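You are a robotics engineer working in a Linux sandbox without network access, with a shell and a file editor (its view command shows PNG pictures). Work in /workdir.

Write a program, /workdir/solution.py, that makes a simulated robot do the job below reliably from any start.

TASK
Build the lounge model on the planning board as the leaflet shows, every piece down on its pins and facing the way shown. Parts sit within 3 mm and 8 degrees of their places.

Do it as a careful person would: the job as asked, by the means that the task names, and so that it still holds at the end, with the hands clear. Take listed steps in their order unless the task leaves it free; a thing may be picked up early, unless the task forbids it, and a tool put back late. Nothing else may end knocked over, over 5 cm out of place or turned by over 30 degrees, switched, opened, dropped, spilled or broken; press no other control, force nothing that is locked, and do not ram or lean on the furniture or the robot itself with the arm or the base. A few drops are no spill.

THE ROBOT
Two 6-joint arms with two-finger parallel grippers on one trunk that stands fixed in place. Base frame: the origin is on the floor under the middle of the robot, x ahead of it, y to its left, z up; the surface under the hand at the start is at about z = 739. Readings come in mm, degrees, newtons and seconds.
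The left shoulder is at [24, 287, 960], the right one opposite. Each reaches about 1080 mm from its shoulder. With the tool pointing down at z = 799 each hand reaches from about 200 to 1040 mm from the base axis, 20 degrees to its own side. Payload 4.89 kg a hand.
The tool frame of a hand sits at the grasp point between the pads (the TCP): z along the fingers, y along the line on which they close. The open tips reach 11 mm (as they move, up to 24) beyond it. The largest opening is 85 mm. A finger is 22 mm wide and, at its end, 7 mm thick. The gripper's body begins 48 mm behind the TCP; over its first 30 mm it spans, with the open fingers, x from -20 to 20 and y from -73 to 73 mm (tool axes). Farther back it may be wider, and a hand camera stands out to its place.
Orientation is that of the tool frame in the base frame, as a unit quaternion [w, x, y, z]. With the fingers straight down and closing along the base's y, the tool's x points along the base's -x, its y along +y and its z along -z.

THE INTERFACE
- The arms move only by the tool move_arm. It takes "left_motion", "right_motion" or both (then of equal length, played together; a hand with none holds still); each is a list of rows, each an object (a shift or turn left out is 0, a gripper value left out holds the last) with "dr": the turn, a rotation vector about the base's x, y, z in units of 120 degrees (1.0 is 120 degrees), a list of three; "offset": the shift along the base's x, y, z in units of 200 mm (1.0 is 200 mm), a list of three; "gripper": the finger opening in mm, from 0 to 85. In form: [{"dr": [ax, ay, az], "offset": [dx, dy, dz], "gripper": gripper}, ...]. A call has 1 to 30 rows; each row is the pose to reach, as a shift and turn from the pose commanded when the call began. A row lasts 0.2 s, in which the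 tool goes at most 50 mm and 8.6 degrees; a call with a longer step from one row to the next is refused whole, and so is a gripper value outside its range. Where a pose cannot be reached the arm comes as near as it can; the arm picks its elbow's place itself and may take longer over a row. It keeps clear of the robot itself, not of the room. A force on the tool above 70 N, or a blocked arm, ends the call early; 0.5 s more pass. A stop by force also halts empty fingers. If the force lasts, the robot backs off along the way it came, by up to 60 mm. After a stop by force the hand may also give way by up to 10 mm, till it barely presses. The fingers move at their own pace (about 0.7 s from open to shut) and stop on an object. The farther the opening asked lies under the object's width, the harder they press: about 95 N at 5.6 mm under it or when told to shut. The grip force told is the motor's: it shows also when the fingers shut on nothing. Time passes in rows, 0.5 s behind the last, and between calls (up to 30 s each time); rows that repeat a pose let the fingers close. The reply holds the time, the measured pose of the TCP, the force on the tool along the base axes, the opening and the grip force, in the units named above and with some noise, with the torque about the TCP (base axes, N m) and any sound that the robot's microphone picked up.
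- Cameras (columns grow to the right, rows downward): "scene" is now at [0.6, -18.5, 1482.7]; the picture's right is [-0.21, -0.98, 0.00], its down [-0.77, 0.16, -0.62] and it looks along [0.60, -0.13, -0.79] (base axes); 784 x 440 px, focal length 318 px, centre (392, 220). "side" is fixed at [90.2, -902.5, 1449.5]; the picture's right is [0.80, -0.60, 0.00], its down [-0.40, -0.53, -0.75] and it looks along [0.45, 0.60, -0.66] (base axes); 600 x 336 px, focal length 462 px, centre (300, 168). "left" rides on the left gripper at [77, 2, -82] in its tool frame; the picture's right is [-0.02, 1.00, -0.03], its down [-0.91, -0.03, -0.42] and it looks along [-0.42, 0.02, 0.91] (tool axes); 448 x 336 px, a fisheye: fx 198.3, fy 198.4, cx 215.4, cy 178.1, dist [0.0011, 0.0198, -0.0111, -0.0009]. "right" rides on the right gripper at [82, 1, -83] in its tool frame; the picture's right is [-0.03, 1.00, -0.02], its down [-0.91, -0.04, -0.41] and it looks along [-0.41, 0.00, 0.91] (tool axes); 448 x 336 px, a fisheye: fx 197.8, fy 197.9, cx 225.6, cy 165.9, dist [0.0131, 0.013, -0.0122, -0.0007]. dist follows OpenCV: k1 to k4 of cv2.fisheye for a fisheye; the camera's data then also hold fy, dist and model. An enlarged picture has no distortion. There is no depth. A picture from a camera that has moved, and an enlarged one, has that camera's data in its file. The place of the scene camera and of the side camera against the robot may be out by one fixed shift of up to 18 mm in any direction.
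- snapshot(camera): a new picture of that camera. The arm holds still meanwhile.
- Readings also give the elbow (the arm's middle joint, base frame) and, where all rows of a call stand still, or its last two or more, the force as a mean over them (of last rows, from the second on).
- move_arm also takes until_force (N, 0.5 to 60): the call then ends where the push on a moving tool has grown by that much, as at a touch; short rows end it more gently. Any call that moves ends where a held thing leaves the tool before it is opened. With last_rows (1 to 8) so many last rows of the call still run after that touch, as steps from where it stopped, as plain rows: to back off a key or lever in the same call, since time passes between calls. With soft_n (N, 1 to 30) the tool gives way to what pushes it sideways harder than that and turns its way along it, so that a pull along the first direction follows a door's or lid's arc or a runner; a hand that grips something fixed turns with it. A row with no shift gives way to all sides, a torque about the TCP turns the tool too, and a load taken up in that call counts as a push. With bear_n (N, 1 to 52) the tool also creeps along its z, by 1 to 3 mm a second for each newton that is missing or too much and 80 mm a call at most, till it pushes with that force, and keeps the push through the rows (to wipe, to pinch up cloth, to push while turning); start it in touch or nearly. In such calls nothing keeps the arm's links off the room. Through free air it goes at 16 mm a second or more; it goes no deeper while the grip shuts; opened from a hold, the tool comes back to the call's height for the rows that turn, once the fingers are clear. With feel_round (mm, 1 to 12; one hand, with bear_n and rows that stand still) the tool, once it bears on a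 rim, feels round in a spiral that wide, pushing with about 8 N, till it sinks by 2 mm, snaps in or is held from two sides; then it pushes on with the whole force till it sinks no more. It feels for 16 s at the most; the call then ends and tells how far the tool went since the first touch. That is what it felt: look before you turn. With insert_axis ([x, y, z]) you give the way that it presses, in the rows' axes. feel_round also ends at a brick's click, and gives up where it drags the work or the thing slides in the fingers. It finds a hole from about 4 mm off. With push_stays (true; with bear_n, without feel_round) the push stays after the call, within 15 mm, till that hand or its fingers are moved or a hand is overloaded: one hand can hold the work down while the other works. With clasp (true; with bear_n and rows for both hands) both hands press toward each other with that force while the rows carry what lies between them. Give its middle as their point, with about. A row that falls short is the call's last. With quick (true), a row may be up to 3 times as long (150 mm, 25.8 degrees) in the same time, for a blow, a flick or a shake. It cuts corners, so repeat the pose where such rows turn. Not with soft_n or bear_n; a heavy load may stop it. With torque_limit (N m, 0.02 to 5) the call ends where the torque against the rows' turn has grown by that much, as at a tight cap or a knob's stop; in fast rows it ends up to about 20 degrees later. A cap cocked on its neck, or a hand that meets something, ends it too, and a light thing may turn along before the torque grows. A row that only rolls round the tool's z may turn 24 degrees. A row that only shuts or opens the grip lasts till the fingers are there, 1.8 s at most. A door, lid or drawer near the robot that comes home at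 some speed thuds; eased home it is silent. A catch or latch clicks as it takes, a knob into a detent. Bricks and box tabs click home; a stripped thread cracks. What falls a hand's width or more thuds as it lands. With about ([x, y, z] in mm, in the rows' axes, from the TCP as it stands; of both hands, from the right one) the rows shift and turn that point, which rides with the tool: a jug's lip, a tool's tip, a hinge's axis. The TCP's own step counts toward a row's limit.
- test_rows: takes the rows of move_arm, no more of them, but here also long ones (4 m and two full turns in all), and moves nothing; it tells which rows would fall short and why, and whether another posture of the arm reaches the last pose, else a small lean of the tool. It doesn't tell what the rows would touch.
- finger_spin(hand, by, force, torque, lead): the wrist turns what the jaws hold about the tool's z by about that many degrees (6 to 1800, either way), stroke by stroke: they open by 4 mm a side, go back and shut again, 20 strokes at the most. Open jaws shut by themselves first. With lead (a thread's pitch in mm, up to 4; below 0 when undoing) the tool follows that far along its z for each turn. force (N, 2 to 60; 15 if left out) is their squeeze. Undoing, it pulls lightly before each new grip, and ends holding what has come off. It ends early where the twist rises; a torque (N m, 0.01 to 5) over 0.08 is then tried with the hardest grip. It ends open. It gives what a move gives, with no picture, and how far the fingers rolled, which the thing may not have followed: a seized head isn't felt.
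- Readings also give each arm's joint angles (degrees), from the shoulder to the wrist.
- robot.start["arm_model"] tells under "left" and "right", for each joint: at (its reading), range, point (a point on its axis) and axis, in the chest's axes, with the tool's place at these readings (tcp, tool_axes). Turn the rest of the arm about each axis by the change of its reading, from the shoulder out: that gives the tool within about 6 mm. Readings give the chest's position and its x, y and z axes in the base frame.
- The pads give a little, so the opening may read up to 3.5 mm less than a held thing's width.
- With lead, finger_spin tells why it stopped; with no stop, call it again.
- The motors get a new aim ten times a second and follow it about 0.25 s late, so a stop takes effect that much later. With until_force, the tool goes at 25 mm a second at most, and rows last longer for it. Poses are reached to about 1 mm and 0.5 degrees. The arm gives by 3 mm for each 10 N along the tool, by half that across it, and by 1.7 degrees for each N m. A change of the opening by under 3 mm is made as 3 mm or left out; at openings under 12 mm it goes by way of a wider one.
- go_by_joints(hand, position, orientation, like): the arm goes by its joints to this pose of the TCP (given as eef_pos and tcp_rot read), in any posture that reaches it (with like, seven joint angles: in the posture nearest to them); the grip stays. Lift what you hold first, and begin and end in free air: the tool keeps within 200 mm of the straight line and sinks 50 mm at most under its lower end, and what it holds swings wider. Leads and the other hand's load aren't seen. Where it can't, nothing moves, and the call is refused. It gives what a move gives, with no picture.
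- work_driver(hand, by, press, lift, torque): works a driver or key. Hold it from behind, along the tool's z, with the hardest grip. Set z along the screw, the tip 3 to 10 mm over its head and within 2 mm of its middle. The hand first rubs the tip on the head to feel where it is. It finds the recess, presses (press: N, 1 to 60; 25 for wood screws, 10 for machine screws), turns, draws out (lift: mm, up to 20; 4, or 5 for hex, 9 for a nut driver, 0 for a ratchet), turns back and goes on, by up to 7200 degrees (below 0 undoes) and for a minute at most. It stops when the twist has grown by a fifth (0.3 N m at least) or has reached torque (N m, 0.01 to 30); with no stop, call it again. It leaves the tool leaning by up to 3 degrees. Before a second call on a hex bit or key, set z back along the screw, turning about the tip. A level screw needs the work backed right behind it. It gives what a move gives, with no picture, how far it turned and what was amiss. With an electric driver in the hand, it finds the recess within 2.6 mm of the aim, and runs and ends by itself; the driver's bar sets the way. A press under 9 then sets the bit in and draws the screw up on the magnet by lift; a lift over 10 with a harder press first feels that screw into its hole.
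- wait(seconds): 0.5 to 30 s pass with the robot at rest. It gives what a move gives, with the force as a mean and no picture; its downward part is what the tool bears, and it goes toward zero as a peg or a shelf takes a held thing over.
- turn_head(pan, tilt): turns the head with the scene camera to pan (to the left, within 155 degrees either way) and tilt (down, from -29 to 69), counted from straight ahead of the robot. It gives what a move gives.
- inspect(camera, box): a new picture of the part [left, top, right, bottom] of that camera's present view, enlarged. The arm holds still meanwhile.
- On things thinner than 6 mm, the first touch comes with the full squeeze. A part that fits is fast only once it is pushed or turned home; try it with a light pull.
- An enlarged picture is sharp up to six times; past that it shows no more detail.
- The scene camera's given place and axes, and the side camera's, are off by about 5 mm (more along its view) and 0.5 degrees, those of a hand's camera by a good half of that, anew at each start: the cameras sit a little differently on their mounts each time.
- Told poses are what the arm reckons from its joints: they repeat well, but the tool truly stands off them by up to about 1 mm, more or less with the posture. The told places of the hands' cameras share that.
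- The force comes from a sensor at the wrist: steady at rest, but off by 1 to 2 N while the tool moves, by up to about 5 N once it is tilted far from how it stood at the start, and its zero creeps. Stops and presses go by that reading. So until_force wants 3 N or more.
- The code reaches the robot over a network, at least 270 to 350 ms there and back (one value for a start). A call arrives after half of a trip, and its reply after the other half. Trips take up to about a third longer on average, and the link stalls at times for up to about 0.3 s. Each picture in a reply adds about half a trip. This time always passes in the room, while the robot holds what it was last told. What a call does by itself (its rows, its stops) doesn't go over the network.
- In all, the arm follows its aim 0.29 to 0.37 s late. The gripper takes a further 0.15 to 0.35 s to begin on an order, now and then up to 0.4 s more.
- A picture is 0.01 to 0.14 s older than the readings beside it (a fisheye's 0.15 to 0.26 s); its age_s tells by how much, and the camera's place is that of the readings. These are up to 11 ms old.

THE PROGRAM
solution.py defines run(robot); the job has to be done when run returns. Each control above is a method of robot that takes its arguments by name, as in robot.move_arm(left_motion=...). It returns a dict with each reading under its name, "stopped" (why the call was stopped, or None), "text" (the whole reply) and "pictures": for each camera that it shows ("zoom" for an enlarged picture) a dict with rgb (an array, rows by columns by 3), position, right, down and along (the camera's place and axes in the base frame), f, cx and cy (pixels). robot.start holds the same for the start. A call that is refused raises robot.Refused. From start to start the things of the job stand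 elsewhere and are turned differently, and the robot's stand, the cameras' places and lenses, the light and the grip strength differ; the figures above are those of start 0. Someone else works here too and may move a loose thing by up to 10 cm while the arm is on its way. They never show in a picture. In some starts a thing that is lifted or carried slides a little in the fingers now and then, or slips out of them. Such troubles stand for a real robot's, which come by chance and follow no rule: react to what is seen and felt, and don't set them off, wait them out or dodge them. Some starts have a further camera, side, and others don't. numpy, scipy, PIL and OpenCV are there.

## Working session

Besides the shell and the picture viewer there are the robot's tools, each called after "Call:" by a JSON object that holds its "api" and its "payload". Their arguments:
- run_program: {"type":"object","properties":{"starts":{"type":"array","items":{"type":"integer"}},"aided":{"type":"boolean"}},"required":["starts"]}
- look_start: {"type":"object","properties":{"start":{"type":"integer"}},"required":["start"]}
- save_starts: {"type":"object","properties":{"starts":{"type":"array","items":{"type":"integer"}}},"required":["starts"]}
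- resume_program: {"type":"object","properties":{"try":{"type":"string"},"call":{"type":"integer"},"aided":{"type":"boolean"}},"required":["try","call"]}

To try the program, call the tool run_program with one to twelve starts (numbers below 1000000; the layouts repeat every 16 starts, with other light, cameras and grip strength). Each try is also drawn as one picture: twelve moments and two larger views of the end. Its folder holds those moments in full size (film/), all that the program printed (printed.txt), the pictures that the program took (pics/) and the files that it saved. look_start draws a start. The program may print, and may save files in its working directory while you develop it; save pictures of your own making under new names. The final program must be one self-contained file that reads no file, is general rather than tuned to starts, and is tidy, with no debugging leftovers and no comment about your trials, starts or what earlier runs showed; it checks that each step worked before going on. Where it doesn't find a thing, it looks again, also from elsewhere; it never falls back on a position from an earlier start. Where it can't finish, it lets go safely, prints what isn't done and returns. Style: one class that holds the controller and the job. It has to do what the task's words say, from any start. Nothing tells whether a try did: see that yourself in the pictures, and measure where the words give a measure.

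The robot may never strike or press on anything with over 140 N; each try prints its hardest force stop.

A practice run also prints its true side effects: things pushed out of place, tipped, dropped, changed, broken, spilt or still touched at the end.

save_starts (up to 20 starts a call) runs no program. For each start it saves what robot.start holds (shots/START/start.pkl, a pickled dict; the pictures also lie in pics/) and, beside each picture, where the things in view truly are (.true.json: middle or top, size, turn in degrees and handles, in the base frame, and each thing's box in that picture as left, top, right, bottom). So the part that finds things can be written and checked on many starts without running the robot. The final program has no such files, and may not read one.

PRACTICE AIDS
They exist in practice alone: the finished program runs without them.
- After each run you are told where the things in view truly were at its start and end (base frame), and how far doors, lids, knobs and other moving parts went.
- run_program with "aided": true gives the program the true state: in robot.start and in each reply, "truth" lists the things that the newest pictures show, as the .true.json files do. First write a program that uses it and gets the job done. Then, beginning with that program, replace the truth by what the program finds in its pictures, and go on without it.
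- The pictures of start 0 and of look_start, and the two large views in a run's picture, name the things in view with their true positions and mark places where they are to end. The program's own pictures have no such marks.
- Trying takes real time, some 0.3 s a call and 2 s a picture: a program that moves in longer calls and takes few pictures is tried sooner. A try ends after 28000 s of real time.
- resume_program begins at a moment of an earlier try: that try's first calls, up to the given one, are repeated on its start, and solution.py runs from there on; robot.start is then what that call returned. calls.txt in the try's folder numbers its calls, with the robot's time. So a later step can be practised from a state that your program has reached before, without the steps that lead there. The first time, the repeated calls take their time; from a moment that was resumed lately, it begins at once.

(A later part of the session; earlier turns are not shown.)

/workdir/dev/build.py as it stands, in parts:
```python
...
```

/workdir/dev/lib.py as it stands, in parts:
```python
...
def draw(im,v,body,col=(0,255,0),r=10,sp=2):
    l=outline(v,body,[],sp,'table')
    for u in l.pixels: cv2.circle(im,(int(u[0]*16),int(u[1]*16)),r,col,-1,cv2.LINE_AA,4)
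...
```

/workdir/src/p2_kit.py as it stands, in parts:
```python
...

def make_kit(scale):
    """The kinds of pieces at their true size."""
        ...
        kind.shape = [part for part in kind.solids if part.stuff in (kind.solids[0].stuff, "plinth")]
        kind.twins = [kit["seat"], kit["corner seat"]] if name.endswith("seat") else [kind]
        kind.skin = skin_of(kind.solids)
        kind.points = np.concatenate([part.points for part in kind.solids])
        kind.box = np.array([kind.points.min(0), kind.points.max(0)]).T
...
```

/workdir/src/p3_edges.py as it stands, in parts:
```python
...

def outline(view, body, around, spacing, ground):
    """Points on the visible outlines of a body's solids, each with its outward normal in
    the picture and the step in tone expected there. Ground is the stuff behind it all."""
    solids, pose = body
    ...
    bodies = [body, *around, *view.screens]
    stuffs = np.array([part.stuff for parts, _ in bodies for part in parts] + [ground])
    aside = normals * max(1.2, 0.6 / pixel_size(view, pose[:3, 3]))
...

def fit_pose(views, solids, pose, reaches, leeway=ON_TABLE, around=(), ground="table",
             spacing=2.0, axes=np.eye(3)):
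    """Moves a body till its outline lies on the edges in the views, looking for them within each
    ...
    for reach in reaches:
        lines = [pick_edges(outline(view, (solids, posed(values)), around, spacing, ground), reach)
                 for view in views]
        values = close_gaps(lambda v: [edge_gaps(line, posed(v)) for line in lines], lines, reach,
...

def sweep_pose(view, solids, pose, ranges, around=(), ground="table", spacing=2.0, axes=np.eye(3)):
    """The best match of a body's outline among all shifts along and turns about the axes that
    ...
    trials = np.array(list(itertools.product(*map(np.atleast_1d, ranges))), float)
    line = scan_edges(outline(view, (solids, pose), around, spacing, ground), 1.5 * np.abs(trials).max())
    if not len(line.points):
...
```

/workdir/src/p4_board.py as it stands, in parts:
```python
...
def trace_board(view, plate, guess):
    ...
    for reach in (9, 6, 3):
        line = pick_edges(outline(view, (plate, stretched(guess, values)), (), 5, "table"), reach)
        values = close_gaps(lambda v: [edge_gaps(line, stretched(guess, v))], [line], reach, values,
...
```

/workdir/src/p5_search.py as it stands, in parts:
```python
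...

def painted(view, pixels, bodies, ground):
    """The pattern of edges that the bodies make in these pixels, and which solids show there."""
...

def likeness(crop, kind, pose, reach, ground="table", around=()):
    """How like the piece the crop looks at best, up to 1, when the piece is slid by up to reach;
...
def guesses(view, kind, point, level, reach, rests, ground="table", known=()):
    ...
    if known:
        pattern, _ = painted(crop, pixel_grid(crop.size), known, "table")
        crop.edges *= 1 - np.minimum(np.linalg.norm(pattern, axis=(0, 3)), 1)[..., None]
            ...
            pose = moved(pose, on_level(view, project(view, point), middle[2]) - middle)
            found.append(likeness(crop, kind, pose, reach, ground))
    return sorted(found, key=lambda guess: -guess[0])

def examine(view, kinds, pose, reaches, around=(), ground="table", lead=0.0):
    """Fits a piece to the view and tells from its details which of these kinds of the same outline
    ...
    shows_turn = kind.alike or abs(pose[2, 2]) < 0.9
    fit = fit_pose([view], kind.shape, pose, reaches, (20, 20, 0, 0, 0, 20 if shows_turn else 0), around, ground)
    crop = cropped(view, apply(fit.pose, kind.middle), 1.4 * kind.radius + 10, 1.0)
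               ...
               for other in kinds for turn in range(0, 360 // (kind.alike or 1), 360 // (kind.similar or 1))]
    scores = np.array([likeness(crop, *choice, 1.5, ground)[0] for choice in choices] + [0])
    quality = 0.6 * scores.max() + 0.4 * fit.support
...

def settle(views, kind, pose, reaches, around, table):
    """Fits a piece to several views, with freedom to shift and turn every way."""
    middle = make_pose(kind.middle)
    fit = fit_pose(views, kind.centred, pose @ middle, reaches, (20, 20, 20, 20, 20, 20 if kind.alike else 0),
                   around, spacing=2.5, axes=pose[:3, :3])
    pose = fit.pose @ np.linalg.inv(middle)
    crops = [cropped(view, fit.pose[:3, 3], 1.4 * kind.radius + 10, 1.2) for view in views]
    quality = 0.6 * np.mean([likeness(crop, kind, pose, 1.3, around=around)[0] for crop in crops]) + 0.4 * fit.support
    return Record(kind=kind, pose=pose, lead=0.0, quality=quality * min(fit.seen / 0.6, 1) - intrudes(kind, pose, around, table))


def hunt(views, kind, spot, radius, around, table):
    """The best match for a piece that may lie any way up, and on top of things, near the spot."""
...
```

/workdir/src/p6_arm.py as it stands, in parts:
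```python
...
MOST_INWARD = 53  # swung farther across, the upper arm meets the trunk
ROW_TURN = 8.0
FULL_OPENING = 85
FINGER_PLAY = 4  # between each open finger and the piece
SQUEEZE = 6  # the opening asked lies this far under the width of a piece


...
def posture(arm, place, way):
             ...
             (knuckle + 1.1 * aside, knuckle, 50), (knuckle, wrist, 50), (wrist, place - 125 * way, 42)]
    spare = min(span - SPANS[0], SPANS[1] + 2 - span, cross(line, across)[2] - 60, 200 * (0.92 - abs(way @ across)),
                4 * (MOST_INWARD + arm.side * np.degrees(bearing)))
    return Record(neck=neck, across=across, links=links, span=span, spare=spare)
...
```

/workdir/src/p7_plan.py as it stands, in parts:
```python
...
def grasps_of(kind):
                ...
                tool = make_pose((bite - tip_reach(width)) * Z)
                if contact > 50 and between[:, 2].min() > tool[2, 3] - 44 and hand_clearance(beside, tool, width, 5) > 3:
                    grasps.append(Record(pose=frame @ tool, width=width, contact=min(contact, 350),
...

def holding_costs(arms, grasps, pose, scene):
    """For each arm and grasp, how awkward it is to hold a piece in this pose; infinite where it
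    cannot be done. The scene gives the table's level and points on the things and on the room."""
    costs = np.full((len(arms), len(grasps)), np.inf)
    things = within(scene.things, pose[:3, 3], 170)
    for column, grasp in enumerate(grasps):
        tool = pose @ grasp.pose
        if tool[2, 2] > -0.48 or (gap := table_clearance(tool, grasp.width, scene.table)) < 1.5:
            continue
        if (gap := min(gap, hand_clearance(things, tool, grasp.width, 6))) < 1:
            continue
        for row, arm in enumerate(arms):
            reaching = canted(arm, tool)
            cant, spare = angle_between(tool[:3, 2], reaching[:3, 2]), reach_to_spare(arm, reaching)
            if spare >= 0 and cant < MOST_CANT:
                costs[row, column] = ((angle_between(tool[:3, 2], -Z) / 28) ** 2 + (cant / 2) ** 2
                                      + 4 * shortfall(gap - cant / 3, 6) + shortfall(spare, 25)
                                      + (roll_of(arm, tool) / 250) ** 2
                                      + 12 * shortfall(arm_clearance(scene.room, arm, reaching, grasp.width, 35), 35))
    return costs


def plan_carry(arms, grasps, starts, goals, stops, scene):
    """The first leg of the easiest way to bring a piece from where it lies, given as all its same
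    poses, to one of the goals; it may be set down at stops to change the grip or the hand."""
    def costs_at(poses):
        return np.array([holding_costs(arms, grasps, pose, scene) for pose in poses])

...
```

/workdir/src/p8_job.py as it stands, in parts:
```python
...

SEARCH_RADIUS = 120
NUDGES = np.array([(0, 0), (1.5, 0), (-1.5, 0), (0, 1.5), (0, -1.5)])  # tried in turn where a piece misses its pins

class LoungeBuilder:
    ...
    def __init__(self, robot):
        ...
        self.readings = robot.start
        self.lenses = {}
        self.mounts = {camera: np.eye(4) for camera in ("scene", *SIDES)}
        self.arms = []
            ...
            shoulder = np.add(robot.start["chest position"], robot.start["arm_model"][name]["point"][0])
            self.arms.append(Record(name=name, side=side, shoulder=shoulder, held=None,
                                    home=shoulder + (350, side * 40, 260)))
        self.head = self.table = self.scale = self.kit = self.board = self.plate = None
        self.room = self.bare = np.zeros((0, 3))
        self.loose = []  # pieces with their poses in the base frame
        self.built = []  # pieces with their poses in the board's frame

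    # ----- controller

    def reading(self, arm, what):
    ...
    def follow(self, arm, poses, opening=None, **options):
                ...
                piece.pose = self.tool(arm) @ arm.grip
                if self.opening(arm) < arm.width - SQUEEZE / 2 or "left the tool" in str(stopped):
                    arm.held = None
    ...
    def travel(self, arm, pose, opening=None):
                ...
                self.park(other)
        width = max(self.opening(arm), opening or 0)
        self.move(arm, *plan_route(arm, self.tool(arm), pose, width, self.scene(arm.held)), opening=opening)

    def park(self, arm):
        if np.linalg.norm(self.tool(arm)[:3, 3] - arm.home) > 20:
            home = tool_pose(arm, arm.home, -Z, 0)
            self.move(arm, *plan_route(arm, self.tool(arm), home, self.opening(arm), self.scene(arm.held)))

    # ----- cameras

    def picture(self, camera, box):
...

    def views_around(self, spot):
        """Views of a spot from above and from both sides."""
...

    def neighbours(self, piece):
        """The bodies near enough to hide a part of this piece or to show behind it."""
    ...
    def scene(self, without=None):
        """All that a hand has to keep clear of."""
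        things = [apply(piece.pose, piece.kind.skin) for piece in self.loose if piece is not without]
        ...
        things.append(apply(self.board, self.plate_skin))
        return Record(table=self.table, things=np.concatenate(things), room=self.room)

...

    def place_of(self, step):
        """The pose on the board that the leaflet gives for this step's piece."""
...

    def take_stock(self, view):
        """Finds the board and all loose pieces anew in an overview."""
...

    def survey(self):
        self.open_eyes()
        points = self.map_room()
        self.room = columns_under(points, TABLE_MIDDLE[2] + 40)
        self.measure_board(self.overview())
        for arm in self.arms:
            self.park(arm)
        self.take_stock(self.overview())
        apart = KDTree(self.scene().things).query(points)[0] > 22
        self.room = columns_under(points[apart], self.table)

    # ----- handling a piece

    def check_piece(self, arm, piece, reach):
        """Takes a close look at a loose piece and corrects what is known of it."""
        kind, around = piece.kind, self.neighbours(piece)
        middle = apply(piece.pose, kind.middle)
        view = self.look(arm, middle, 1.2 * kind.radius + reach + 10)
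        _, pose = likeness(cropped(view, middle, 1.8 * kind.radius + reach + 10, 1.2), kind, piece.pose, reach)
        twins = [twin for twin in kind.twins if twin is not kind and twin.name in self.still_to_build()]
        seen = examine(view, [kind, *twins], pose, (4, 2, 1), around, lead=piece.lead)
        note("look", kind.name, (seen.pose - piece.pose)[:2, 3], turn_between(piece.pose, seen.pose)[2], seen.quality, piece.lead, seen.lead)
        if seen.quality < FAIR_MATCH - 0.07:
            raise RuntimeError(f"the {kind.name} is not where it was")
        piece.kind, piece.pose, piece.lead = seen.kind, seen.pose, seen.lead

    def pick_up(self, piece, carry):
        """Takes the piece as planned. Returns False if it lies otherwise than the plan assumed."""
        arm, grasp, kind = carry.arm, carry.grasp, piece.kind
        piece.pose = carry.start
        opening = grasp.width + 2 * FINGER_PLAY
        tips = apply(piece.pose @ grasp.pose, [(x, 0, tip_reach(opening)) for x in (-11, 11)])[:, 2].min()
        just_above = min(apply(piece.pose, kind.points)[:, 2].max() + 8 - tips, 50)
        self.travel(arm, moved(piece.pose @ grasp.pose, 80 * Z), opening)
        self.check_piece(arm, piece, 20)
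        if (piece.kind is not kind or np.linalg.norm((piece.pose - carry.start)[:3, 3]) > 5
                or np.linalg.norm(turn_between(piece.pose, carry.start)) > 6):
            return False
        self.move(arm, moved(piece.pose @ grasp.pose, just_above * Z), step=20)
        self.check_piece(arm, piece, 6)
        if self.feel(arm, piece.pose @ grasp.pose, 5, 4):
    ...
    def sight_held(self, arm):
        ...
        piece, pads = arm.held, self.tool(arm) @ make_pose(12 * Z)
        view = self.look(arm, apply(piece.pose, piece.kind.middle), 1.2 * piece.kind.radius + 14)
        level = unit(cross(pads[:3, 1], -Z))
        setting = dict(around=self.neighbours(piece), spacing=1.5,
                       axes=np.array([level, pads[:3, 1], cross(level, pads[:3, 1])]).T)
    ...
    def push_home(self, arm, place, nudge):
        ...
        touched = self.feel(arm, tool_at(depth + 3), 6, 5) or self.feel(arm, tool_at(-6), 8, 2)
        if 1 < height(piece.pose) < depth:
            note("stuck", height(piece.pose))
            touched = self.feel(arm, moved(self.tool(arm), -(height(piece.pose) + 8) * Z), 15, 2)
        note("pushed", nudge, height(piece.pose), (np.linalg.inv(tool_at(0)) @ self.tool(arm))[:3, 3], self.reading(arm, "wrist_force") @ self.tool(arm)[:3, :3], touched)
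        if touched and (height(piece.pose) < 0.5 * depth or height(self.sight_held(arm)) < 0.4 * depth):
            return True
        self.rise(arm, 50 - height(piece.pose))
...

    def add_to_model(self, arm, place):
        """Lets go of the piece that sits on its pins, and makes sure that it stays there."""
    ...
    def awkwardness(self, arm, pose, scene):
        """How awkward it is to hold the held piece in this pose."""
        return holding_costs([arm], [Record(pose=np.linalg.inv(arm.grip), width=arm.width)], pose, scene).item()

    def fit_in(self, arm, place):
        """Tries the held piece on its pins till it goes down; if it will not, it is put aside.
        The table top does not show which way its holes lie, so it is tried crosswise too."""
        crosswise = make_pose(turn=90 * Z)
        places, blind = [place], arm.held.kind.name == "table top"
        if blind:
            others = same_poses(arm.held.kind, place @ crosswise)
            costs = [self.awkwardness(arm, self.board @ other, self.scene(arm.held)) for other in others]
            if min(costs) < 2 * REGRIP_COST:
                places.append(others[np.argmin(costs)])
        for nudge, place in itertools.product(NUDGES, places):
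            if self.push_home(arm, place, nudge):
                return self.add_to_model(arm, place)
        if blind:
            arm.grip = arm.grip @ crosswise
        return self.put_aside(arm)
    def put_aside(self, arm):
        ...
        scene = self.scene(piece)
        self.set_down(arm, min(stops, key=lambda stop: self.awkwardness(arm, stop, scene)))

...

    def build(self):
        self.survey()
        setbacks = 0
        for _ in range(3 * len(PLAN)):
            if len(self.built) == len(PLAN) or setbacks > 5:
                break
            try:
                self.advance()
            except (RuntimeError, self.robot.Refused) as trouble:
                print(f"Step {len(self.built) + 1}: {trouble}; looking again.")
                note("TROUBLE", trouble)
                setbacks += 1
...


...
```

View /workdir/pics/a.png

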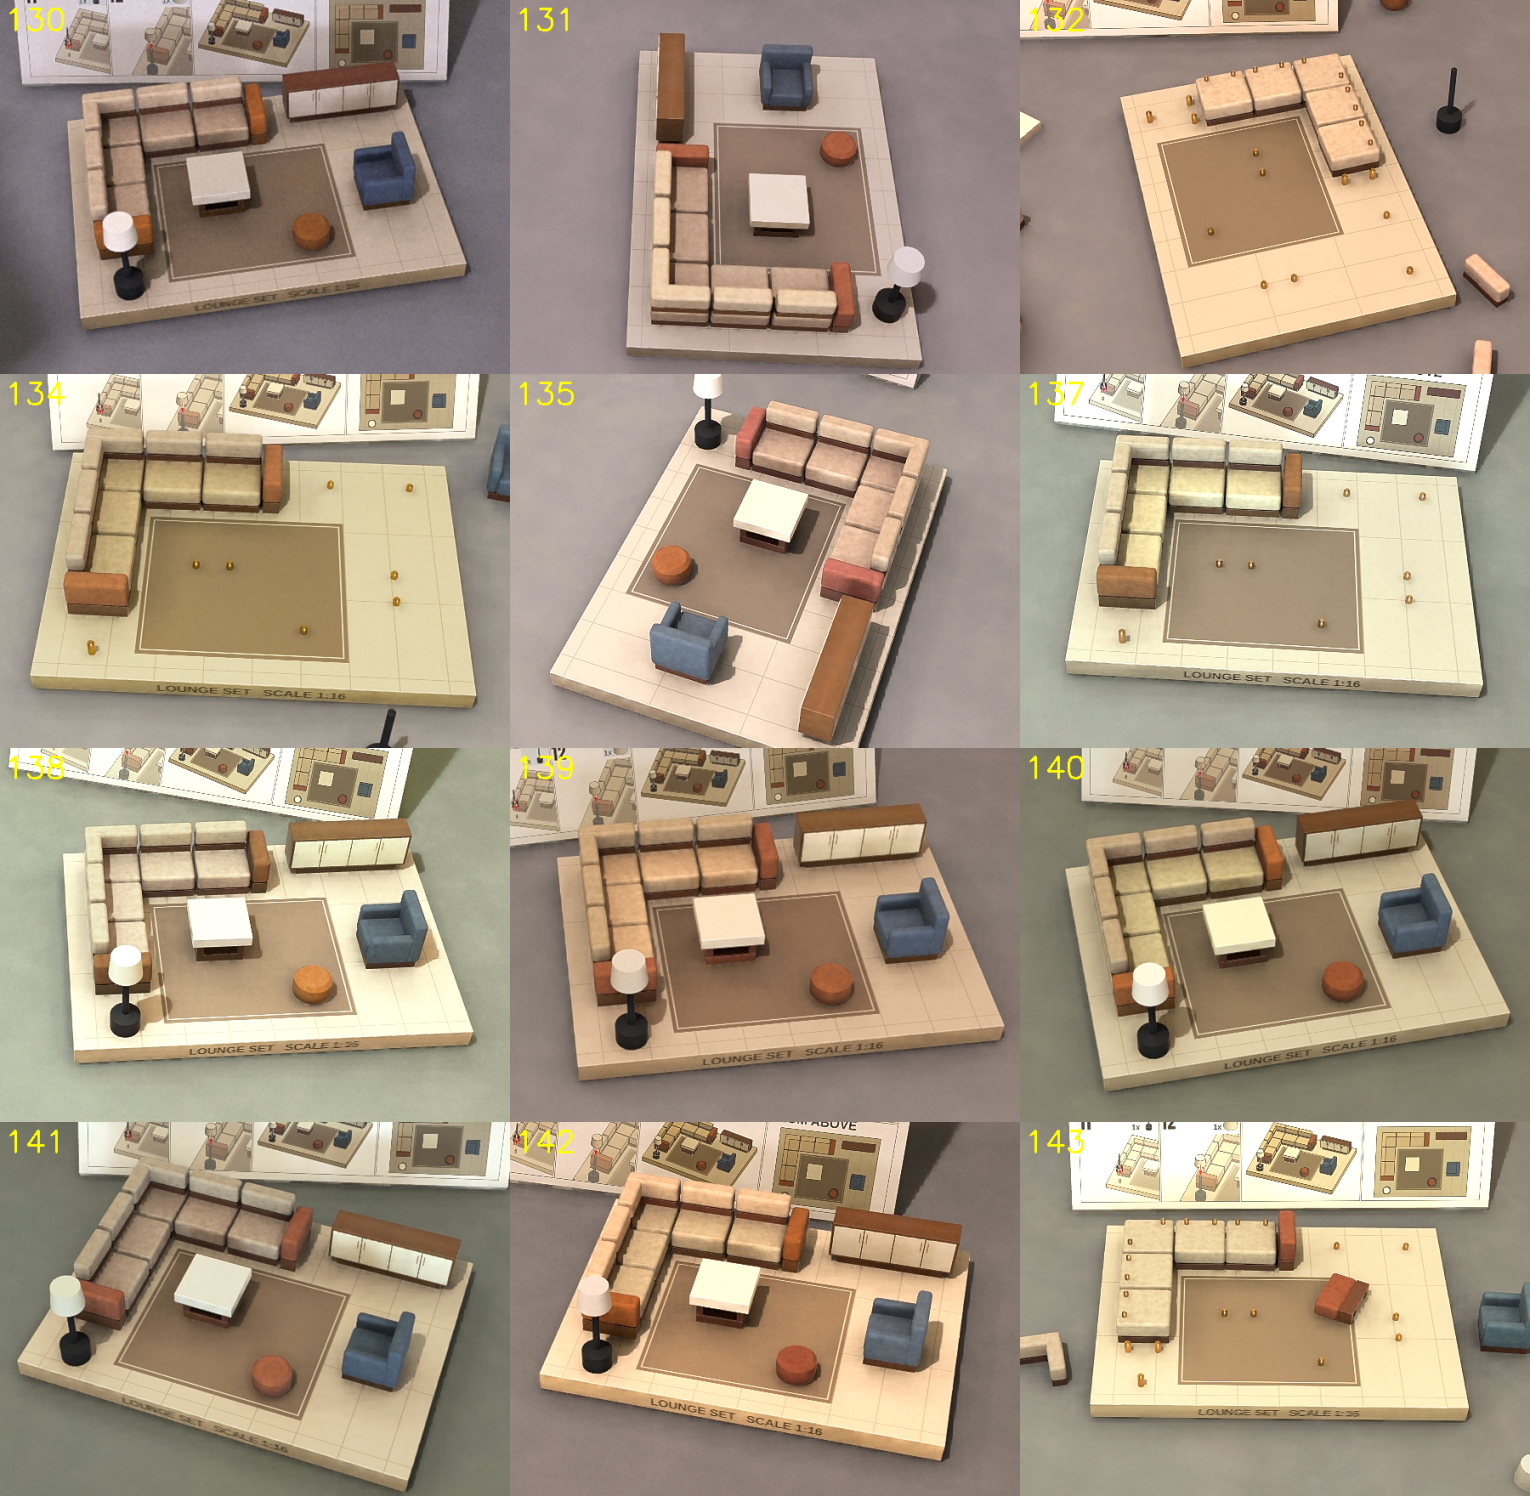

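```bash
cd /workdir/dev && export OMP_NUM_THREADS=1 OPENBLAS_NUM_THREADS=1 && cat > /tmp/e.py <<'E'
from ed import *
# ---- kit
sub('p2','''        kind.twins = [kit["seat"], kit["corner seat"]] if name.endswith("seat") else [kind]
''','''        kind.twins = [kit["seat"], kit["corner seat"]] if name.endswith("seat") else [kind]
        kind.family = name.replace("corner seat", "seat")
''')
# ---- edges: no ground argument
sub('p3','def outline(view, body, around, spacing, ground):','def outline(view, body, around, spacing):')
sub('p3',' Ground is the stuff behind it all."""','"""')
sub('p3','for part in parts] + [ground])','for part in parts] + ["table"])')
sub('p3','''leeway=ON_TABLE, around=(), ground="table",
             spacing=2.0, axes''','leeway=ON_TABLE, around=(), spacing=2.0, axes')
sub('p3','''around, spacing, ground), reach)
                 for view in views]''','around, spacing), reach) for view in views]')
sub('p3','around=(), ground="table", spacing','around=(), spacing')
sub('p3','around, spacing, ground), 1.5','around, spacing), 1.5')
sub('p4',', (), 5, "table")',', (), 5)',2)
# ---- search
sub('p5','def painted(view, pixels, bodies, ground):','def painted(view, pixels, bodies, ground="table"):')
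sub('p5','def likeness(crop, kind, pose, reach, ground="table", around=()):','def likeness(crop, kind, pose, reach, around=(), ground="table"):')
sub('p5','pixel_grid(crop.size), known, "table")','pixel_grid(crop.size), known)')
sub('p5','likeness(crop, kind, pose, reach, ground))','likeness(crop, kind, pose, reach, ground=ground))')
sub('p5','around=(), ground="table", lead=0.0):','around, lead=0.0):')
sub('p5','20 if shows_turn else 0), around, ground)','20 if shows_turn else 0), around)')
sub('p5','likeness(crop, *choice, 1.5, ground)','likeness(crop, *choice, 1.5, around)')
redef('p5','settle','''
def settle(views, kind, pose, reaches, around, table):
    """Fits a piece to several views, with freedom to shift and turn every way."""
    middle = make_pose(kind.middle)
    fit = fit_pose(views, kind.centred, pose @ middle, reaches, (20, 20, 20, 20, 20, 20 if kind.alike else 0),
                   around, spacing=2.5, axes=pose[:3, :3])
    pose = fit.pose @ np.linalg.inv(middle)
    crops = [cropped(view, fit.pose[:3, 3], 1.4 * kind.radius + 10, 1.2) for view in views]
    quality = 0.6 * np.mean([likeness(crop, kind, pose, 1.3, around)[0] for crop in crops]) + 0.4 * fit.support
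    quality = quality * min(fit.seen / 0.5, 1) - intrudes(kind, pose, around, table)
    return Record(kind=kind, pose=pose, quality=quality, lead=0.0)
''')
redef('p5','hunt','''
def hunt(views, lost, spot, radius, around, table):
    """The best match for a lost piece that may lie any way up, and on top of things, near the spot."""
    kind = lost.kind

    def at_best_height(view, pose):
        middle = apply(pose, kind.middle)
        ray = middle - view.pose[:3, 3]
        poses = [moved(pose, ray / ray[2] * rise) for rise in range(-20, 45, 8)]
        crops = [cropped(other, middle, 1.4 * kind.radius + 55, 2.0) for other in views if other is not view]
        return max(poses, key=lambda pose: sum(likeness(crop, kind, pose, 4, around)[0] for crop in crops))

    def turned_over(piece, turn):
        return piece.pose @ make_pose(kind.middle, turn) @ make_pose(-kind.middle)

    poses = [lost.pose] if np.linalg.norm(middle_of(lost) - spot) < radius else []
    for view, ground in itertools.product(views, ("table", "board")):
        likeliest = guesses(view, kind, spot, table + BOARD_THICKNESS, radius, kind.rests, ground, around)[:3]
        poses += [at_best_height(view, pose) for _, pose in likeliest]
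    found = [settle(views, kind, pose, (7, 4, 2), around, table) for pose in poses]
    for angles in ((-25, 25), (90, 180, 270), (90, 180, 270), (-3, 3)):
        best = max(found, key=lambda piece: piece.quality)
        found += [settle(views, kind, turned_over(best, angle * axis), (6, 3, 1.5), around, table)
                  for axis in np.eye(3) for angle in angles]
    return max(found, key=lambda piece: piece.quality)
''')
sub('p2','''def make_kit(scale):''','''def middle_of(piece):
    return apply(piece.pose, piece.kind.middle)


def make_kit(scale):''')
# ---- arm
sub('p6','SQUEEZE = 6  # the opening asked lies this far under the width of a piece\n','')
sub('p6','''    spare = min(span - SPANS[0], SPANS[1] + 2 - span, cross(line, across)[2] - 60, 200 * (0.92 - abs(way @ across)),
                4 * (MOST_INWARD + arm.side * np.degrees(bearing)))''','''    spare = min(span - SPANS[0], SPANS[1] + 2 - span, cross(line, across)[2] - 60, 200 * (0.92 - abs(way @ across)),
                4 * (MOST_INWARD + arm.side * np.degrees(bearing)), knuckle[2] - LOWEST_KNUCKLE)''')
sub('p6','ROW_TURN = 8.0\n','LOWEST_KNUCKLE = TABLE_MIDDLE[2] + 100\nROW_TURN = 8.0\n')
# ---- planning
sub('p7','contact > 50','contact > 40')
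redef('p7','holding_costs','''
def holding_costs(arms, grasps, pose, scene):
    """For each arm and grasp, how awkward it is to hold a piece in this pose; infinite where it
    cannot be done. The scene gives the table's level, points on the things and on the room, and
    the arms and tool poses with which it has gone wrong before."""
    costs = np.full((len(arms), len(grasps)), np.inf)
    things = within(scene.things, pose[:3, 3], 170)
    tall = scene.things[scene.things[:, 2] > scene.table + 40][::5]
    mishaps = [(arm, tool) for arm, tool in scene.mishaps if np.linalg.norm((tool - pose)[:2, 3]) < 80]
    for column, grasp in enumerate(grasps):
        tool = pose @ grasp.pose
        if tool[2, 2] > -0.48 or (gap := table_clearance(tool, grasp.width, scene.table)) < 1.5:
            continue
        if (gap := min(2 * gap, hand_clearance(things, tool, grasp.width, 6))) < 1:
            continue
        repeats = sum(abs(tried[:3, 1] @ tool[:3, 1]) * (tried[:3, 2] @ tool[:3, 2]) > 0.92 for _, tried in mishaps)
        for row, arm in enumerate(arms):
            reaching = canted(arm, tool)
            cant, spare = angle_between(tool[:3, 2], reaching[:3, 2]), reach_to_spare(arm, reaching)
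            if spare >= 0 and cant < MOST_CANT:
                room = arm_clearance(scene.room, arm, reaching, grasp.width, link_clearance(tall, arm, reaching, 35))
                costs[row, column] = ((angle_between(tool[:3, 2], -Z) / 28) ** 2 + (cant / 2) ** 2
                                      + 4 * shortfall(gap - cant / 3, 6) + 12 * shortfall(room, 35)
                                      + shortfall(spare, 25) + (roll_of(arm, tool) / 250) ** 2
                                      + 2 * repeats + sum(other is arm for other, _ in mishaps))
    return costs
''')
# ---- job
sub('p8','''SEARCH_RADIUS = 120
''','''CLOSE_SEARCH, WIDE_SEARCH = 30, 120  # radii around a spot
MOST_TRIES = 16  # looks and carries for one step of the leaflet
FIRM_GRIP = 25  # newtons
''')
sub('p8','''held=None,
''','''held=None, aim=np.eye(4),
''')
sub('p8','''        self.built = []  # pieces with their poses in the board's frame
''','''        self.built = []  # pieces with their poses in the board's frame
        self.unsure = None  # the piece that may not be where it is believed to be
        self.mishaps = []  # the arms and their aims when the present step went wrong
''')
sub('p8','if self.opening(arm) < arm.width - SQUEEZE / 2 or','if self.opening(arm) < arm.asked + 1.2 or')
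sub('p8','''        width = max(self.opening(arm), opening or 0)
''','''        arm.aim, width = pose, max(self.opening(arm), opening or 0)
''')
sub('p8','''            home = tool_pose(arm, arm.home, -Z, 0)
            self.move(arm, *plan_route(arm, self.tool(arm), home, self''','''            arm.aim = tool_pose(arm, arm.home, -Z, 0)
            self.move(arm, *plan_route(arm, self.tool(arm), arm.aim, self''')
sub('p8','''    # ----- cameras
''','''    def attempt(self, action, *arguments):
        """Tells whether the action went through."""
        try:
            action(*arguments)
        except (RuntimeError, self.robot.Refused) as trouble:
            print(f"Setback: {trouble}.")
            note("TROUBLE", trouble)
            self.mishaps += [(arm, arm.aim) for arm in self.arms]
            return False
        return True

    # ----- cameras
''')
redef('p8','views_around','''
    def views_around(self, spot, radius):
        """Views of a spot's surroundings from above and from both sides."""
        arm = min(self.arms, key=lambda arm: np.linalg.norm(arm.shoulder - spot))
        back = unit((arm.shoulder - spot) * (1, 1, 0))
        views = []
        for slant, swing in ((0.65, -80), (0.1, 0), (0.65, 80)):
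            swing += self.chance.uniform(-25, 25)
            offset = (240 + radius / 2) * unit(Z + slant * apply(make_pose(turn=swing * Z), back))
            self.travel(arm, self.vantage(arm, spot, offset))
            views.append(self.look(arm, spot, radius))
        return views
''')
sub('p8','''        self.lenses = {}
''','''        self.chance = np.random.default_rng(0)
        self.lenses = {}
''')
redef('p8','neighbours','''
    def neighbours(self, point, without, distance=160):
        """The model and, but for one, the loose pieces within this distance of a point, as bodies."""
        return [self.model()] + [(piece.kind.solids, piece.pose) for piece in self.loose
                                 if piece is not without and np.linalg.norm(middle_of(piece) - point) < distance]
''')
sub('p8','''        """All that a hand has to keep clear of."""''','''        """All that a hand has to keep clear of. A step's first mishap is put down to chance."""''')
sub('p8','''things=np.concatenate(things), room=self.room)''','''things=np.concatenate(things), room=self.room,
                      mishaps=self.mishaps[len(self.arms):])''')
redef('p8','place_of','''
    def places(self):
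        """The poses on the board, all alike, that the leaflet gives for the next piece."""
        name, place, turn, _ = PLAN[len(self.built)]
        return same_poses(self.kit[name], make_pose(np.multiply(place, self.scale), turn * Z))

    def stands(self, pose):
        """Whether a piece in this pose stands upright on the table."""
        return angle_between(pose[:3, 2], Z) < 8 and abs(pose[2, 3] - self.table) < 3.5
''')
redef('p8','take_stock','''
    def scan(self):
        """Takes an overview and finds the board in it. Returns it with its specks that are no known piece."""
        self.withdraw()
        view = self.overview()
        _, pose = find_board(view, self.board[:3, 3], 200, heading(self.board) + np.arange(-60, 61, 2), [self.scale])
        self.board = make_pose(pose[:3, 3], heading(pose) * Z)
        self.track_board(view)
        self.bare, specks = scan_table(view, self.table, self.neighbours(TABLE_MIDDLE, self.unsure, np.inf))
        return view, specks

    def shortage(self, kind):
        """How many more pieces of this kind and of its twins are needed than are known."""
        return (sum(self.kit[name].family == kind.family for name in self.still_to_build())
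                - sum(piece.kind.family == kind.family for piece in self.loose))

    def take_stock(self, piece):
        """Enters a piece among the loose ones; it is no part of the room."""
        self.loose.append(piece)
        self.cloud = self.cloud[KDTree(self.scene().things).query(self.cloud, distance_upper_bound=25)[0] > 22]
        self.room = columns_under(self.cloud, self.table)
        note("found", piece.kind.name, piece.pose[:3, 3], heading(piece.pose), piece.quality, piece.lead)
''')
redef('p8','survey','''
    def survey(self):
        self.open_eyes()
        self.cloud = self.map_room()
        self.room = columns_under(self.cloud, TABLE_MIDDLE[2] + 40)
        self.measure_board(self.overview())
        view, specks = self.scan()
        for piece in find_pieces(view, self.kit, specks, self.table, [self.model()]):
            if self.shortage(piece.kind) > 0:
                self.take_stock(piece)

    # ----- finding a lost piece

    def spots_for(self, lost):
        """Where to search, and how widely: where the piece was last, where the overview shows
        something like it, and then all over the table."""
        view, specks = self.scan()
        last = middle_of(lost)
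        below = np.r_[last[:2], self.table + BOARD_THICKNESS]
        yield last, CLOSE_SEARCH
        yield below, WIDE_SEARCH
        hints = [guesses(view, lost.kind, point, self.table, CLOSE_SEARCH, lost.kind.rests)[0]
                 for point, stuffs in specks if lost.kind.solids[0].stuff in stuffs or "wood" in stuffs]
        for _, pose in sorted(hints, key=lambda hint: -hint[0])[:2]:
            yield apply(pose, lost.kind.middle), CLOSE_SEARCH
        shifts = sorted(itertools.product(range(-8, 9), range(-8, 9), [0]), key=np.linalg.norm)
        for spot in below + 1.4 * WIDE_SEARCH * np.array(shifts):
            if (np.abs(spot - TABLE_MIDDLE) < (400, 750, 100)).all():
                yield spot, WIDE_SEARCH

    def search(self, lost, spot, radius):
        """The best match for the lost piece near a spot; a fair one from afar is looked at closely."""
        views = self.views_around(spot, radius + lost.kind.radius + 10)
        seen = hunt(views, lost, spot, radius, self.neighbours(spot, lost, radius + 140), self.table)
        note("search", lost.kind.name, spot, radius, middle_of(seen) - self.table * Z, "tilt", angle_between(seen.pose[:3, 2], Z), "q", seen.quality)
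        if radius > CLOSE_SEARCH and seen.quality > 0.3:
            return self.search(seen, middle_of(seen), CLOSE_SEARCH)
        return seen

    def find(self):
        """Finds the unsure piece anew. It may turn out to sit in the next place of the model."""
        lost = self.unsure
        self.loose = [piece for piece in self.loose if piece is not lost]
        for spot, radius in self.spots_for(lost):
            if (piece := self.search(lost, spot, radius)).quality > FAIR_MATCH:
                break
        else:
            raise LookupError(f"the {lost.kind.name} is nowhere to be found")
        self.unsure = None
        if self.stands(piece.pose):
            piece.pose = make_pose([*middle_of(piece)[:2], self.table], heading(piece.pose) * Z)
        self.take_stock(piece)
        miss = np.linalg.inv(self.board @ self.places()[0]) @ piece.pose
        if piece.kind.name == self.still_to_build()[0] and sits(piece.kind, miss):
            self.add_to_model(piece)
''')
sub('p2','''def middle_of(piece):''','''def sits(kind, miss):
    """Whether a piece that is seen in this pose, in the frame of its place, is down on its pins."""
    alike = kind.similar if kind.name == "table top" else kind.alike
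    return (np.linalg.norm(miss[:3, 3]) < 3 and angle_between(miss[:3, 2], Z) < 8
            and np.cos(np.radians(alike * heading(miss))) >= np.cos(np.radians(alike * 8)))


def middle_of(piece):''')
sub('p8','self.room = self.bare = np.zeros((0, 3))','self.cloud = self.room = self.bare = np.zeros((0, 3))')
redef('p8','check_piece','''
    def check_piece(self, arm, piece, reach):
        """Takes a close look at a loose piece and corrects what is known of it."""
        kind, middle = piece.kind, middle_of(piece)
        around = self.neighbours(middle, piece)
        view = self.look(arm, middle, 1.2 * kind.radius + reach + 10)
        _, pose = likeness(cropped(view, middle, 1.8 * kind.radius + reach + 10, 1.2), kind, piece.pose, reach, around)
        twins = [twin for twin in kind.twins if twin is not kind and twin.name in self.still_to_build()]
        seen = examine(view, [kind, *twins], pose, (4, 2, 1), around, piece.lead)
        note("look", kind.name, (seen.pose - piece.pose)[:2, 3], turn_between(piece.pose, seen.pose)[2], seen.quality, piece.lead, seen.lead)
        if seen.quality < FAIR_MATCH - 0.07:
            raise RuntimeError(f"the {kind.name} is not where it was")
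        piece.kind, piece.pose, piece.lead = seen.kind, seen.pose, seen.lead
''')
redef('p8','pick_up','''
    def take_hold(self, arm, piece, grasp):
        """Closes the fingers that stand beside the piece. They set it square between them."""
        for squeeze in (6, 10):
            arm.asked = max(grasp.width - squeeze, 0)
            self.set_fingers(arm, arm.asked)
            if self.reading(arm, "grasp_force") > FIRM_GRIP:
                break
        note("grip", self.opening(arm), grasp.width, self.reading(arm, "grasp_force"), (np.linalg.inv(self.tool(arm)) @ piece.pose @ grasp.pose)[:3, 3])
        if not -4 < self.opening(arm) - grasp.width < 3:
            self.set_fingers(arm, max(self.opening(arm), grasp.width) + 2 * FINGER_PLAY)
            raise RuntimeError(f"the fingers did not get hold of the {piece.kind.name}")
        miss = np.linalg.inv(self.tool(arm)) @ piece.pose @ grasp.pose
        squared = make_pose(miss[:3, 3] * (1, 0, 1), turn_between(np.eye(4), miss) * Y)
        arm.held, arm.width, arm.grip = piece, self.opening(arm), squared @ np.linalg.inv(grasp.pose)

    def pick_up(self, piece, carry):
        """Takes the piece as planned. Returns False if it lies otherwise than the plan assumed."""
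        arm, grasp, kind = carry.arm, carry.grasp, piece.kind
        piece.pose = piece.origin = carry.start

        def tool_at(height):
            tool = piece.pose @ grasp.pose
            return moved(tool, height * unit(Z - tool[2, 1] * tool[:3, 1]))

        opening = grasp.width + 2 * FINGER_PLAY
        tips = apply(tool_at(0), [(x, 0, tip_reach(opening)) for x in (-11, 11)])[:, 2].min()
        just_above = min(apply(piece.pose, kind.points)[:, 2].max() + 8 - tips, 50)
        self.travel(arm, tool_at(80), opening)
        self.check_piece(arm, piece, 20)
        if (piece.kind is not kind or np.linalg.norm((piece.pose - carry.start)[:3, 3]) > 5
                or np.linalg.norm(turn_between(piece.pose, carry.start)) > 6):
            return False
        self.move(arm, tool_at(just_above), step=20)
        self.check_piece(arm, piece, 6)
        if piece.kind is not kind or np.linalg.norm(turn_between(piece.pose, carry.start)) > 12:
            self.move(arm, moved(self.tool(arm), (80 - just_above) * Z), step=20)
            return False
        if self.feel(arm, tool_at(0), 5, 4):
            raise RuntimeError(f"the fingers met something beside the {kind.name}")
        self.take_hold(arm, piece, grasp)
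        self.rise(arm, 60)
        return True
''')
sub('p8','''self.look(arm, apply(piece.pose, piece.kind.middle), 1.2''','self.look(arm, middle_of(piece), 1.2')
sub('p8','around=self.neighbours(piece), spacing=1.5','around=self.neighbours(middle_of(piece), piece), spacing=1.5')
sub('p8','''        if 1 < height(piece.pose) < depth:
''','''        if touched and abs(height(piece.pose)) < 1.2:
            note("pushed", nudge, height(piece.pose))
            return True
        if touched and height(piece.pose) < depth:
''')
sub('p8','''        if touched and (height(piece.pose) < 0.5 * depth or height(self.sight_held(arm)) < 0.4 * depth):
''','''        if touched and height(self.sight_held(arm)) < 3:
''')
redef('p8','add_to_model','''
    def leave_in_place(self, arm, place):
        """Lets go of the piece that sits on its pins, and makes sure that it stays there."""
        piece = arm.held
        self.let_go(arm)
        view = self.look(arm, middle_of(piece), 100)
        self.track_board(view, [(piece.kind.solids, self.board @ place)])
        piece.pose = self.board @ place
        fit = fit_pose([view], piece.kind.solids, piece.pose, (3, 1.5, 1), (9, 9, 0, 0, 0, 0), [self.model()])
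        note("placed", piece.kind.name, (fit.pose - piece.pose)[:2, 3], fit.support)
        if np.linalg.norm((fit.pose - piece.pose)[:3, 3]) > 2 or fit.support < 0.4:
            raise RuntimeError(f"the {piece.kind.name} does not seem to sit in its place")
        self.add_to_model(piece)

    def add_to_model(self, piece):
        place = self.places()[0]
        self.loose = [other for other in self.loose if other is not piece]
        self.built.append(Record(kind=piece.kind, pose=place, solids=resized(piece.kind.solids, 1, place)))
''')
redef('p8','advance','''
    def candidates(self, kind):
        """The loose pieces of a kind. If there is none but a twin too many, the least sure twin is taken for it."""
        twins = [piece for piece in self.loose if piece.kind.family == kind.family]
        if self.shortage(kind) <= 0 and not any(piece.kind is kind for piece in twins):
            piece = min(twins, key=lambda piece: piece.lead)
            piece.kind, piece.lead = kind, 0.0
        return [piece for piece in twins if piece.kind is kind]

    def plan(self, piece, goals, rests):
        """The first leg of a piece's way to one of the goals; it may be set down between in these rests."""
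        return plan_carry(self.arms, grasps_of(piece.kind), same_poses(piece.kind, piece.pose), goals,
                          self.stops(piece, rests) if rests else [], self.scene(piece))

    def clear_away(self, piece):
        """Does one carry toward standing the piece on a free spot or, if it is hemmed in, its neighbour."""
        nearest = sorted(self.loose, key=lambda other: np.linalg.norm(middle_of(other) - middle_of(piece)))
        for other in nearest[:3]:
            carry = self.plan(other, self.stops(other, other.kind.rests[:1]), other.kind.rests[1:])
            note("CLEAR", other.kind.name, middle_of(other), "tilt", angle_between(other.pose[:3, 2], Z), angle_between(carry.end[:3, 2], Z), carry.arm.name, carry.cost, "contact", carry.grasp.contact, "lean", angle_between((carry.start @ carry.grasp.pose)[:3, 2], -Z), angle_between((carry.end @ carry.grasp.pose)[:3, 2], -Z))
            if np.isfinite(carry.cost):
                self.unsure = other
                if self.pick_up(other, carry):
                    self.set_down(carry.arm, carry.end)
                return
        raise RuntimeError(f"the {piece.kind.name} cannot be reached")

    def advance(self):
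        """Does one search or one carry toward the next step of the leaflet."""
        kind = self.kit[self.still_to_build()[0]]
        if not self.unsure and not self.candidates(kind):
            self.unsure = Record(kind=kind, pose=self.board)
        if self.unsure:
            return self.find()
        if fallen := [piece for piece in self.loose if not self.stands(piece.pose)]:
            return self.clear_away(fallen[0])
        goals = [self.board @ place for place in self.places()]
        piece, carry = min(((piece, self.plan(piece, goals, [])) for piece in self.candidates(kind)),
                           key=lambda pair: min(pair[1].cost, pair[1].least + REGRIP_COST))
        if carry.cost > carry.least + REGRIP_COST:
            carry = self.plan(piece, goals, kind.rests[:1])
        note("PLAN", len(self.built), kind.name, piece.pose[:2, 3], carry.arm.name, carry.cost, carry.last, "w", carry.grasp.width, "contact", carry.grasp.contact, "lean", angle_between((carry.start @ carry.grasp.pose)[:3, 2], -Z))
        if not np.isfinite(carry.cost):
            return self.clear_away(piece)
        self.unsure = piece
        if self.pick_up(piece, carry):
            if carry.last:
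                self.fit_in(carry.arm, np.linalg.inv(self.board) @ carry.end)
            else:
                self.set_down(carry.arm, carry.end)
        self.unsure = None
        return None
''')
redef('p8','fit_in','''
    def fit_in(self, arm, place):
        """Tries the held piece on its pins till it goes down. The table top does not show which
        way its holes lie, so it is tried crosswise too."""
        piece, places = arm.held, [place]
        if piece.kind.name == "table top":
            others = same_poses(piece.kind, place @ make_pose(turn=90 * Z))
            costs = [self.awkwardness(arm, self.board @ other, self.scene(piece)) for other in others]
            if min(costs) < 2 * REGRIP_COST:
                places.append(others[np.argmin(costs)])
        for nudge, place in itertools.product(NUDGES, places):
            if self.push_home(arm, place, nudge):
                return self.leave_in_place(arm, place)
        raise RuntimeError(f"the {piece.kind.name} does not go down on its pins")
''')
sub('p8','''min(stops, key=lambda stop: self.awkwardness(arm, stop, scene)))''','''min(stops, key=lambda stop: self.awkwardness(arm, stop, scene), default=piece.origin))''')
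redef('p8','build','''
    def build(self):
        if not (self.attempt(self.survey) or self.attempt(self.survey)):
            return
        for step in range(len(PLAN)):
            self.mishaps = []
            for _ in range(MOST_TRIES):
                self.attempt(self.advance)
                if len(self.built) > step:
                    break
            else:
                return

    def run(self):
        try:
            self.build()
        except LookupError as loss:
            print(f"Giving up: {loss}.")
        if not self.attempt(self.withdraw):
            self.attempt(self.withdraw)
        note("built", len(self.built), self.look(None, self.board[:3, 3], 170) and "")
        print(f"Not done: {', '.join(self.still_to_build())}." if self.still_to_build() else "The lounge is built.")
''')
sub('p8','LoungeBuilder(robot).build()','LoungeBuilder(robot).run()')
E
PYTHONPATH=. python3 /tmp/e.py && sed -i "s/outline(v,body,\[\],sp,'table')/outline(v,body,[],sp)/" lib.py && python3 build.py && (timeout 200 python3 replay.py 011_start130 | tail -32)
```

```text
1772 lines
found sideboard [710.31 -225.48 730.54] 84.91 0.58 0.21
found armrest [815.03 -295.37 730.54] 64.88 0.65 0.47
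found backrest [768.90 -198.55 730.54] 87.00 0.65 0.58
PLAN 0 corner seat [633.25 344.90] left 0.45 True w 48.24 contact 308 lean 0.00
route 1 -3.00
look corner seat [  1.16   0.42] -0.16 0.85 0.03 0.07
look corner seat [  0.07  -0.16] 0.03 0.83 0.07 0.11
grip 48.40 48.24 72.5 [ -0.38   0.47   0.00]
route 1 -3.00
track board [ -0.05  -0.07] -0.07 0.90 258
pushed [  0.00   0.00] -0.40
track board [ -0.17  -0.52] 0.03 0.91 191
placed corner seat [  0.36   0.19] 0.86
PLAN 1 seat [727.72 300.71] left 0.08 True w 48.24 contact 350 lean 0.00
route 1 -3.00
look seat [  0.59  -0.24] -0.35 0.85 0.01 0.10
look seat [ -0.14  -0.08] 0.01 0.80 0.10 0.15
grip 48.40 48.24 72.1 [ -0.12   0.23   0.70]
route 2 -2.86
track board [  0.08   0.58] 0.01 0.97 303
pushed [  0.00   0.00] 0.01
track board [  0.25   0.18] -0.01 0.96 366
placed seat [ -0.06   0.38] 0.87
PLAN 2 seat [699.63 453.41] left 0.08 True w 48.24 contact 350 lean 0.00
route 1 -3.00
look seat [  0.37  -0.34] 0.14 0.85 0.04 0.11
look seat [  0.25   0.27] -0.05 0.81 0.11 0.19
grip 48.40 48.24 72.5 [  1.09   0.17   0.40]
route 2 -2.47
track board [  0.17  -0.01] 0.02 0.97 366
stuck 4.51
diverged at 122: move_arm vs logged inspect
```

```bash
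cd /workdir/dev && export OMP_NUM_THREADS=1 OPENBLAS_NUM_THREADS=1 && sed -i 's/MOST_TRIES = 16  # looks and/MOST_TRIES = 24  # searches and/' ../src/p8_job.py && cat > t12.py <<'E'
"""plan feasibility for dropped pieces"""
from dr import *
from replay import Fake
import lib
D=drops(); bad={5,15,16,18,23,25,28,31}
for s in map(int,sys.argv[1:]):
    lib.note=lambda *a: None
    b=LoungeBuilder(Fake(f'012_start{s}')); b.survey()
    for i,d in enumerate(D):
        if d.s!=s or i in bad: continue
        b.board=d.board
        b.built=[Record(kind=b.kit[n],pose=q,solids=resized(b.kit[n].solids,1,q)) for n,q in d.built]
        p=Record(kind=b.kit[d.name],pose=pickle.load(open(f'/tmp/hunt{i}.pkl','rb')))
        b.loose=[Record(kind=b.kit[n],pose=q) for n,q in d.loose]+[p]
        out=[]; t=time.time()
        while not b.stands(p.pose) and len(out)<4:
            c=b.plan(p,b.stops(p,p.kind.rests[:1]),p.kind.rests[1:])
            out.append('%3.0f>%3.0f c%.1f k%d lean %.0f/%.0f'%(angle_between(p.pose[:3,2],Z),angle_between(c.end[:3,2],Z),c.cost,c.grasp.contact,angle_between((c.start@c.grasp.pose)[:3,2],-Z),angle_between((c.end@c.grasp.pose)[:3,2],-Z)))
            if not np.isfinite(c.cost): break
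            p.pose=c.end
        print(i,d.name,' | '.join(out),'%.0fs'%(time.time()-t),flush=True)
E
(python3 t12.py 130 131 143 > /tmp/o1 2>&1 & python3 t12.py 132 134 > /tmp/o2 2>&1; wait); cat /tmp/o1 /tmp/o2
```

```text
Still running in the background as job /tmp/bash_jobs.1000/ff882c1ee4fc (pid 5073).
```

```bash
sleep 120; cat /tmp/o1 /tmp/o2
```

```text
0 seat  20>  0 c0.4 k350 lean 10/15 19s
1 armrest  88>  0 c9.7 k124 lean 28/60 54s
2 armchair   0>  0 c0.0 k350 lean 0/0 22s
3 lamp shade  89>  0 cinf k48 lean 89/0 4s
4 lamp stand 100>  0 c11.6 k54 lean 40/60 15s
6 table frame  12>  0 c0.3 k350 lean 12/0 16s
7 backrest  91>  0 c9.7 k82 lean 31/60 44s
8 table frame  90>  0 c7.0 k290 lean 30/60 55s
9 table top 172> 90 c23.4 k117 lean 37/45 |  90>  0 c10.4 k42 lean 45/45 57s
17 pouffe 177> 90 c19.1 k109 lean 28/60 |  90>  0 c7.2 k109 lean 60/30 28s
19 table frame   2>  0 c0.8 k264 lean 2/0 15s
20 armchair  12>  0 c0.2 k350 lean 12/0 21s
21 sideboard  91> 90 c15.8 k294 lean 45/45 |  90>  0 c5.2 k350 lean 45/45 419s
22 corner backrest   1>  0 c0.9 k330 lean 1/0 13s
24 table top  10>  0 c2.3 k176 lean 10/0 5s
26 lamp stand  75>  0 c8.3 k96 lean 53/30 14s
27 lamp shade 179> 96 c19.5 k169 lean 45/39 |  96>  0 c8.2 k117 lean 51/45 34s
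```

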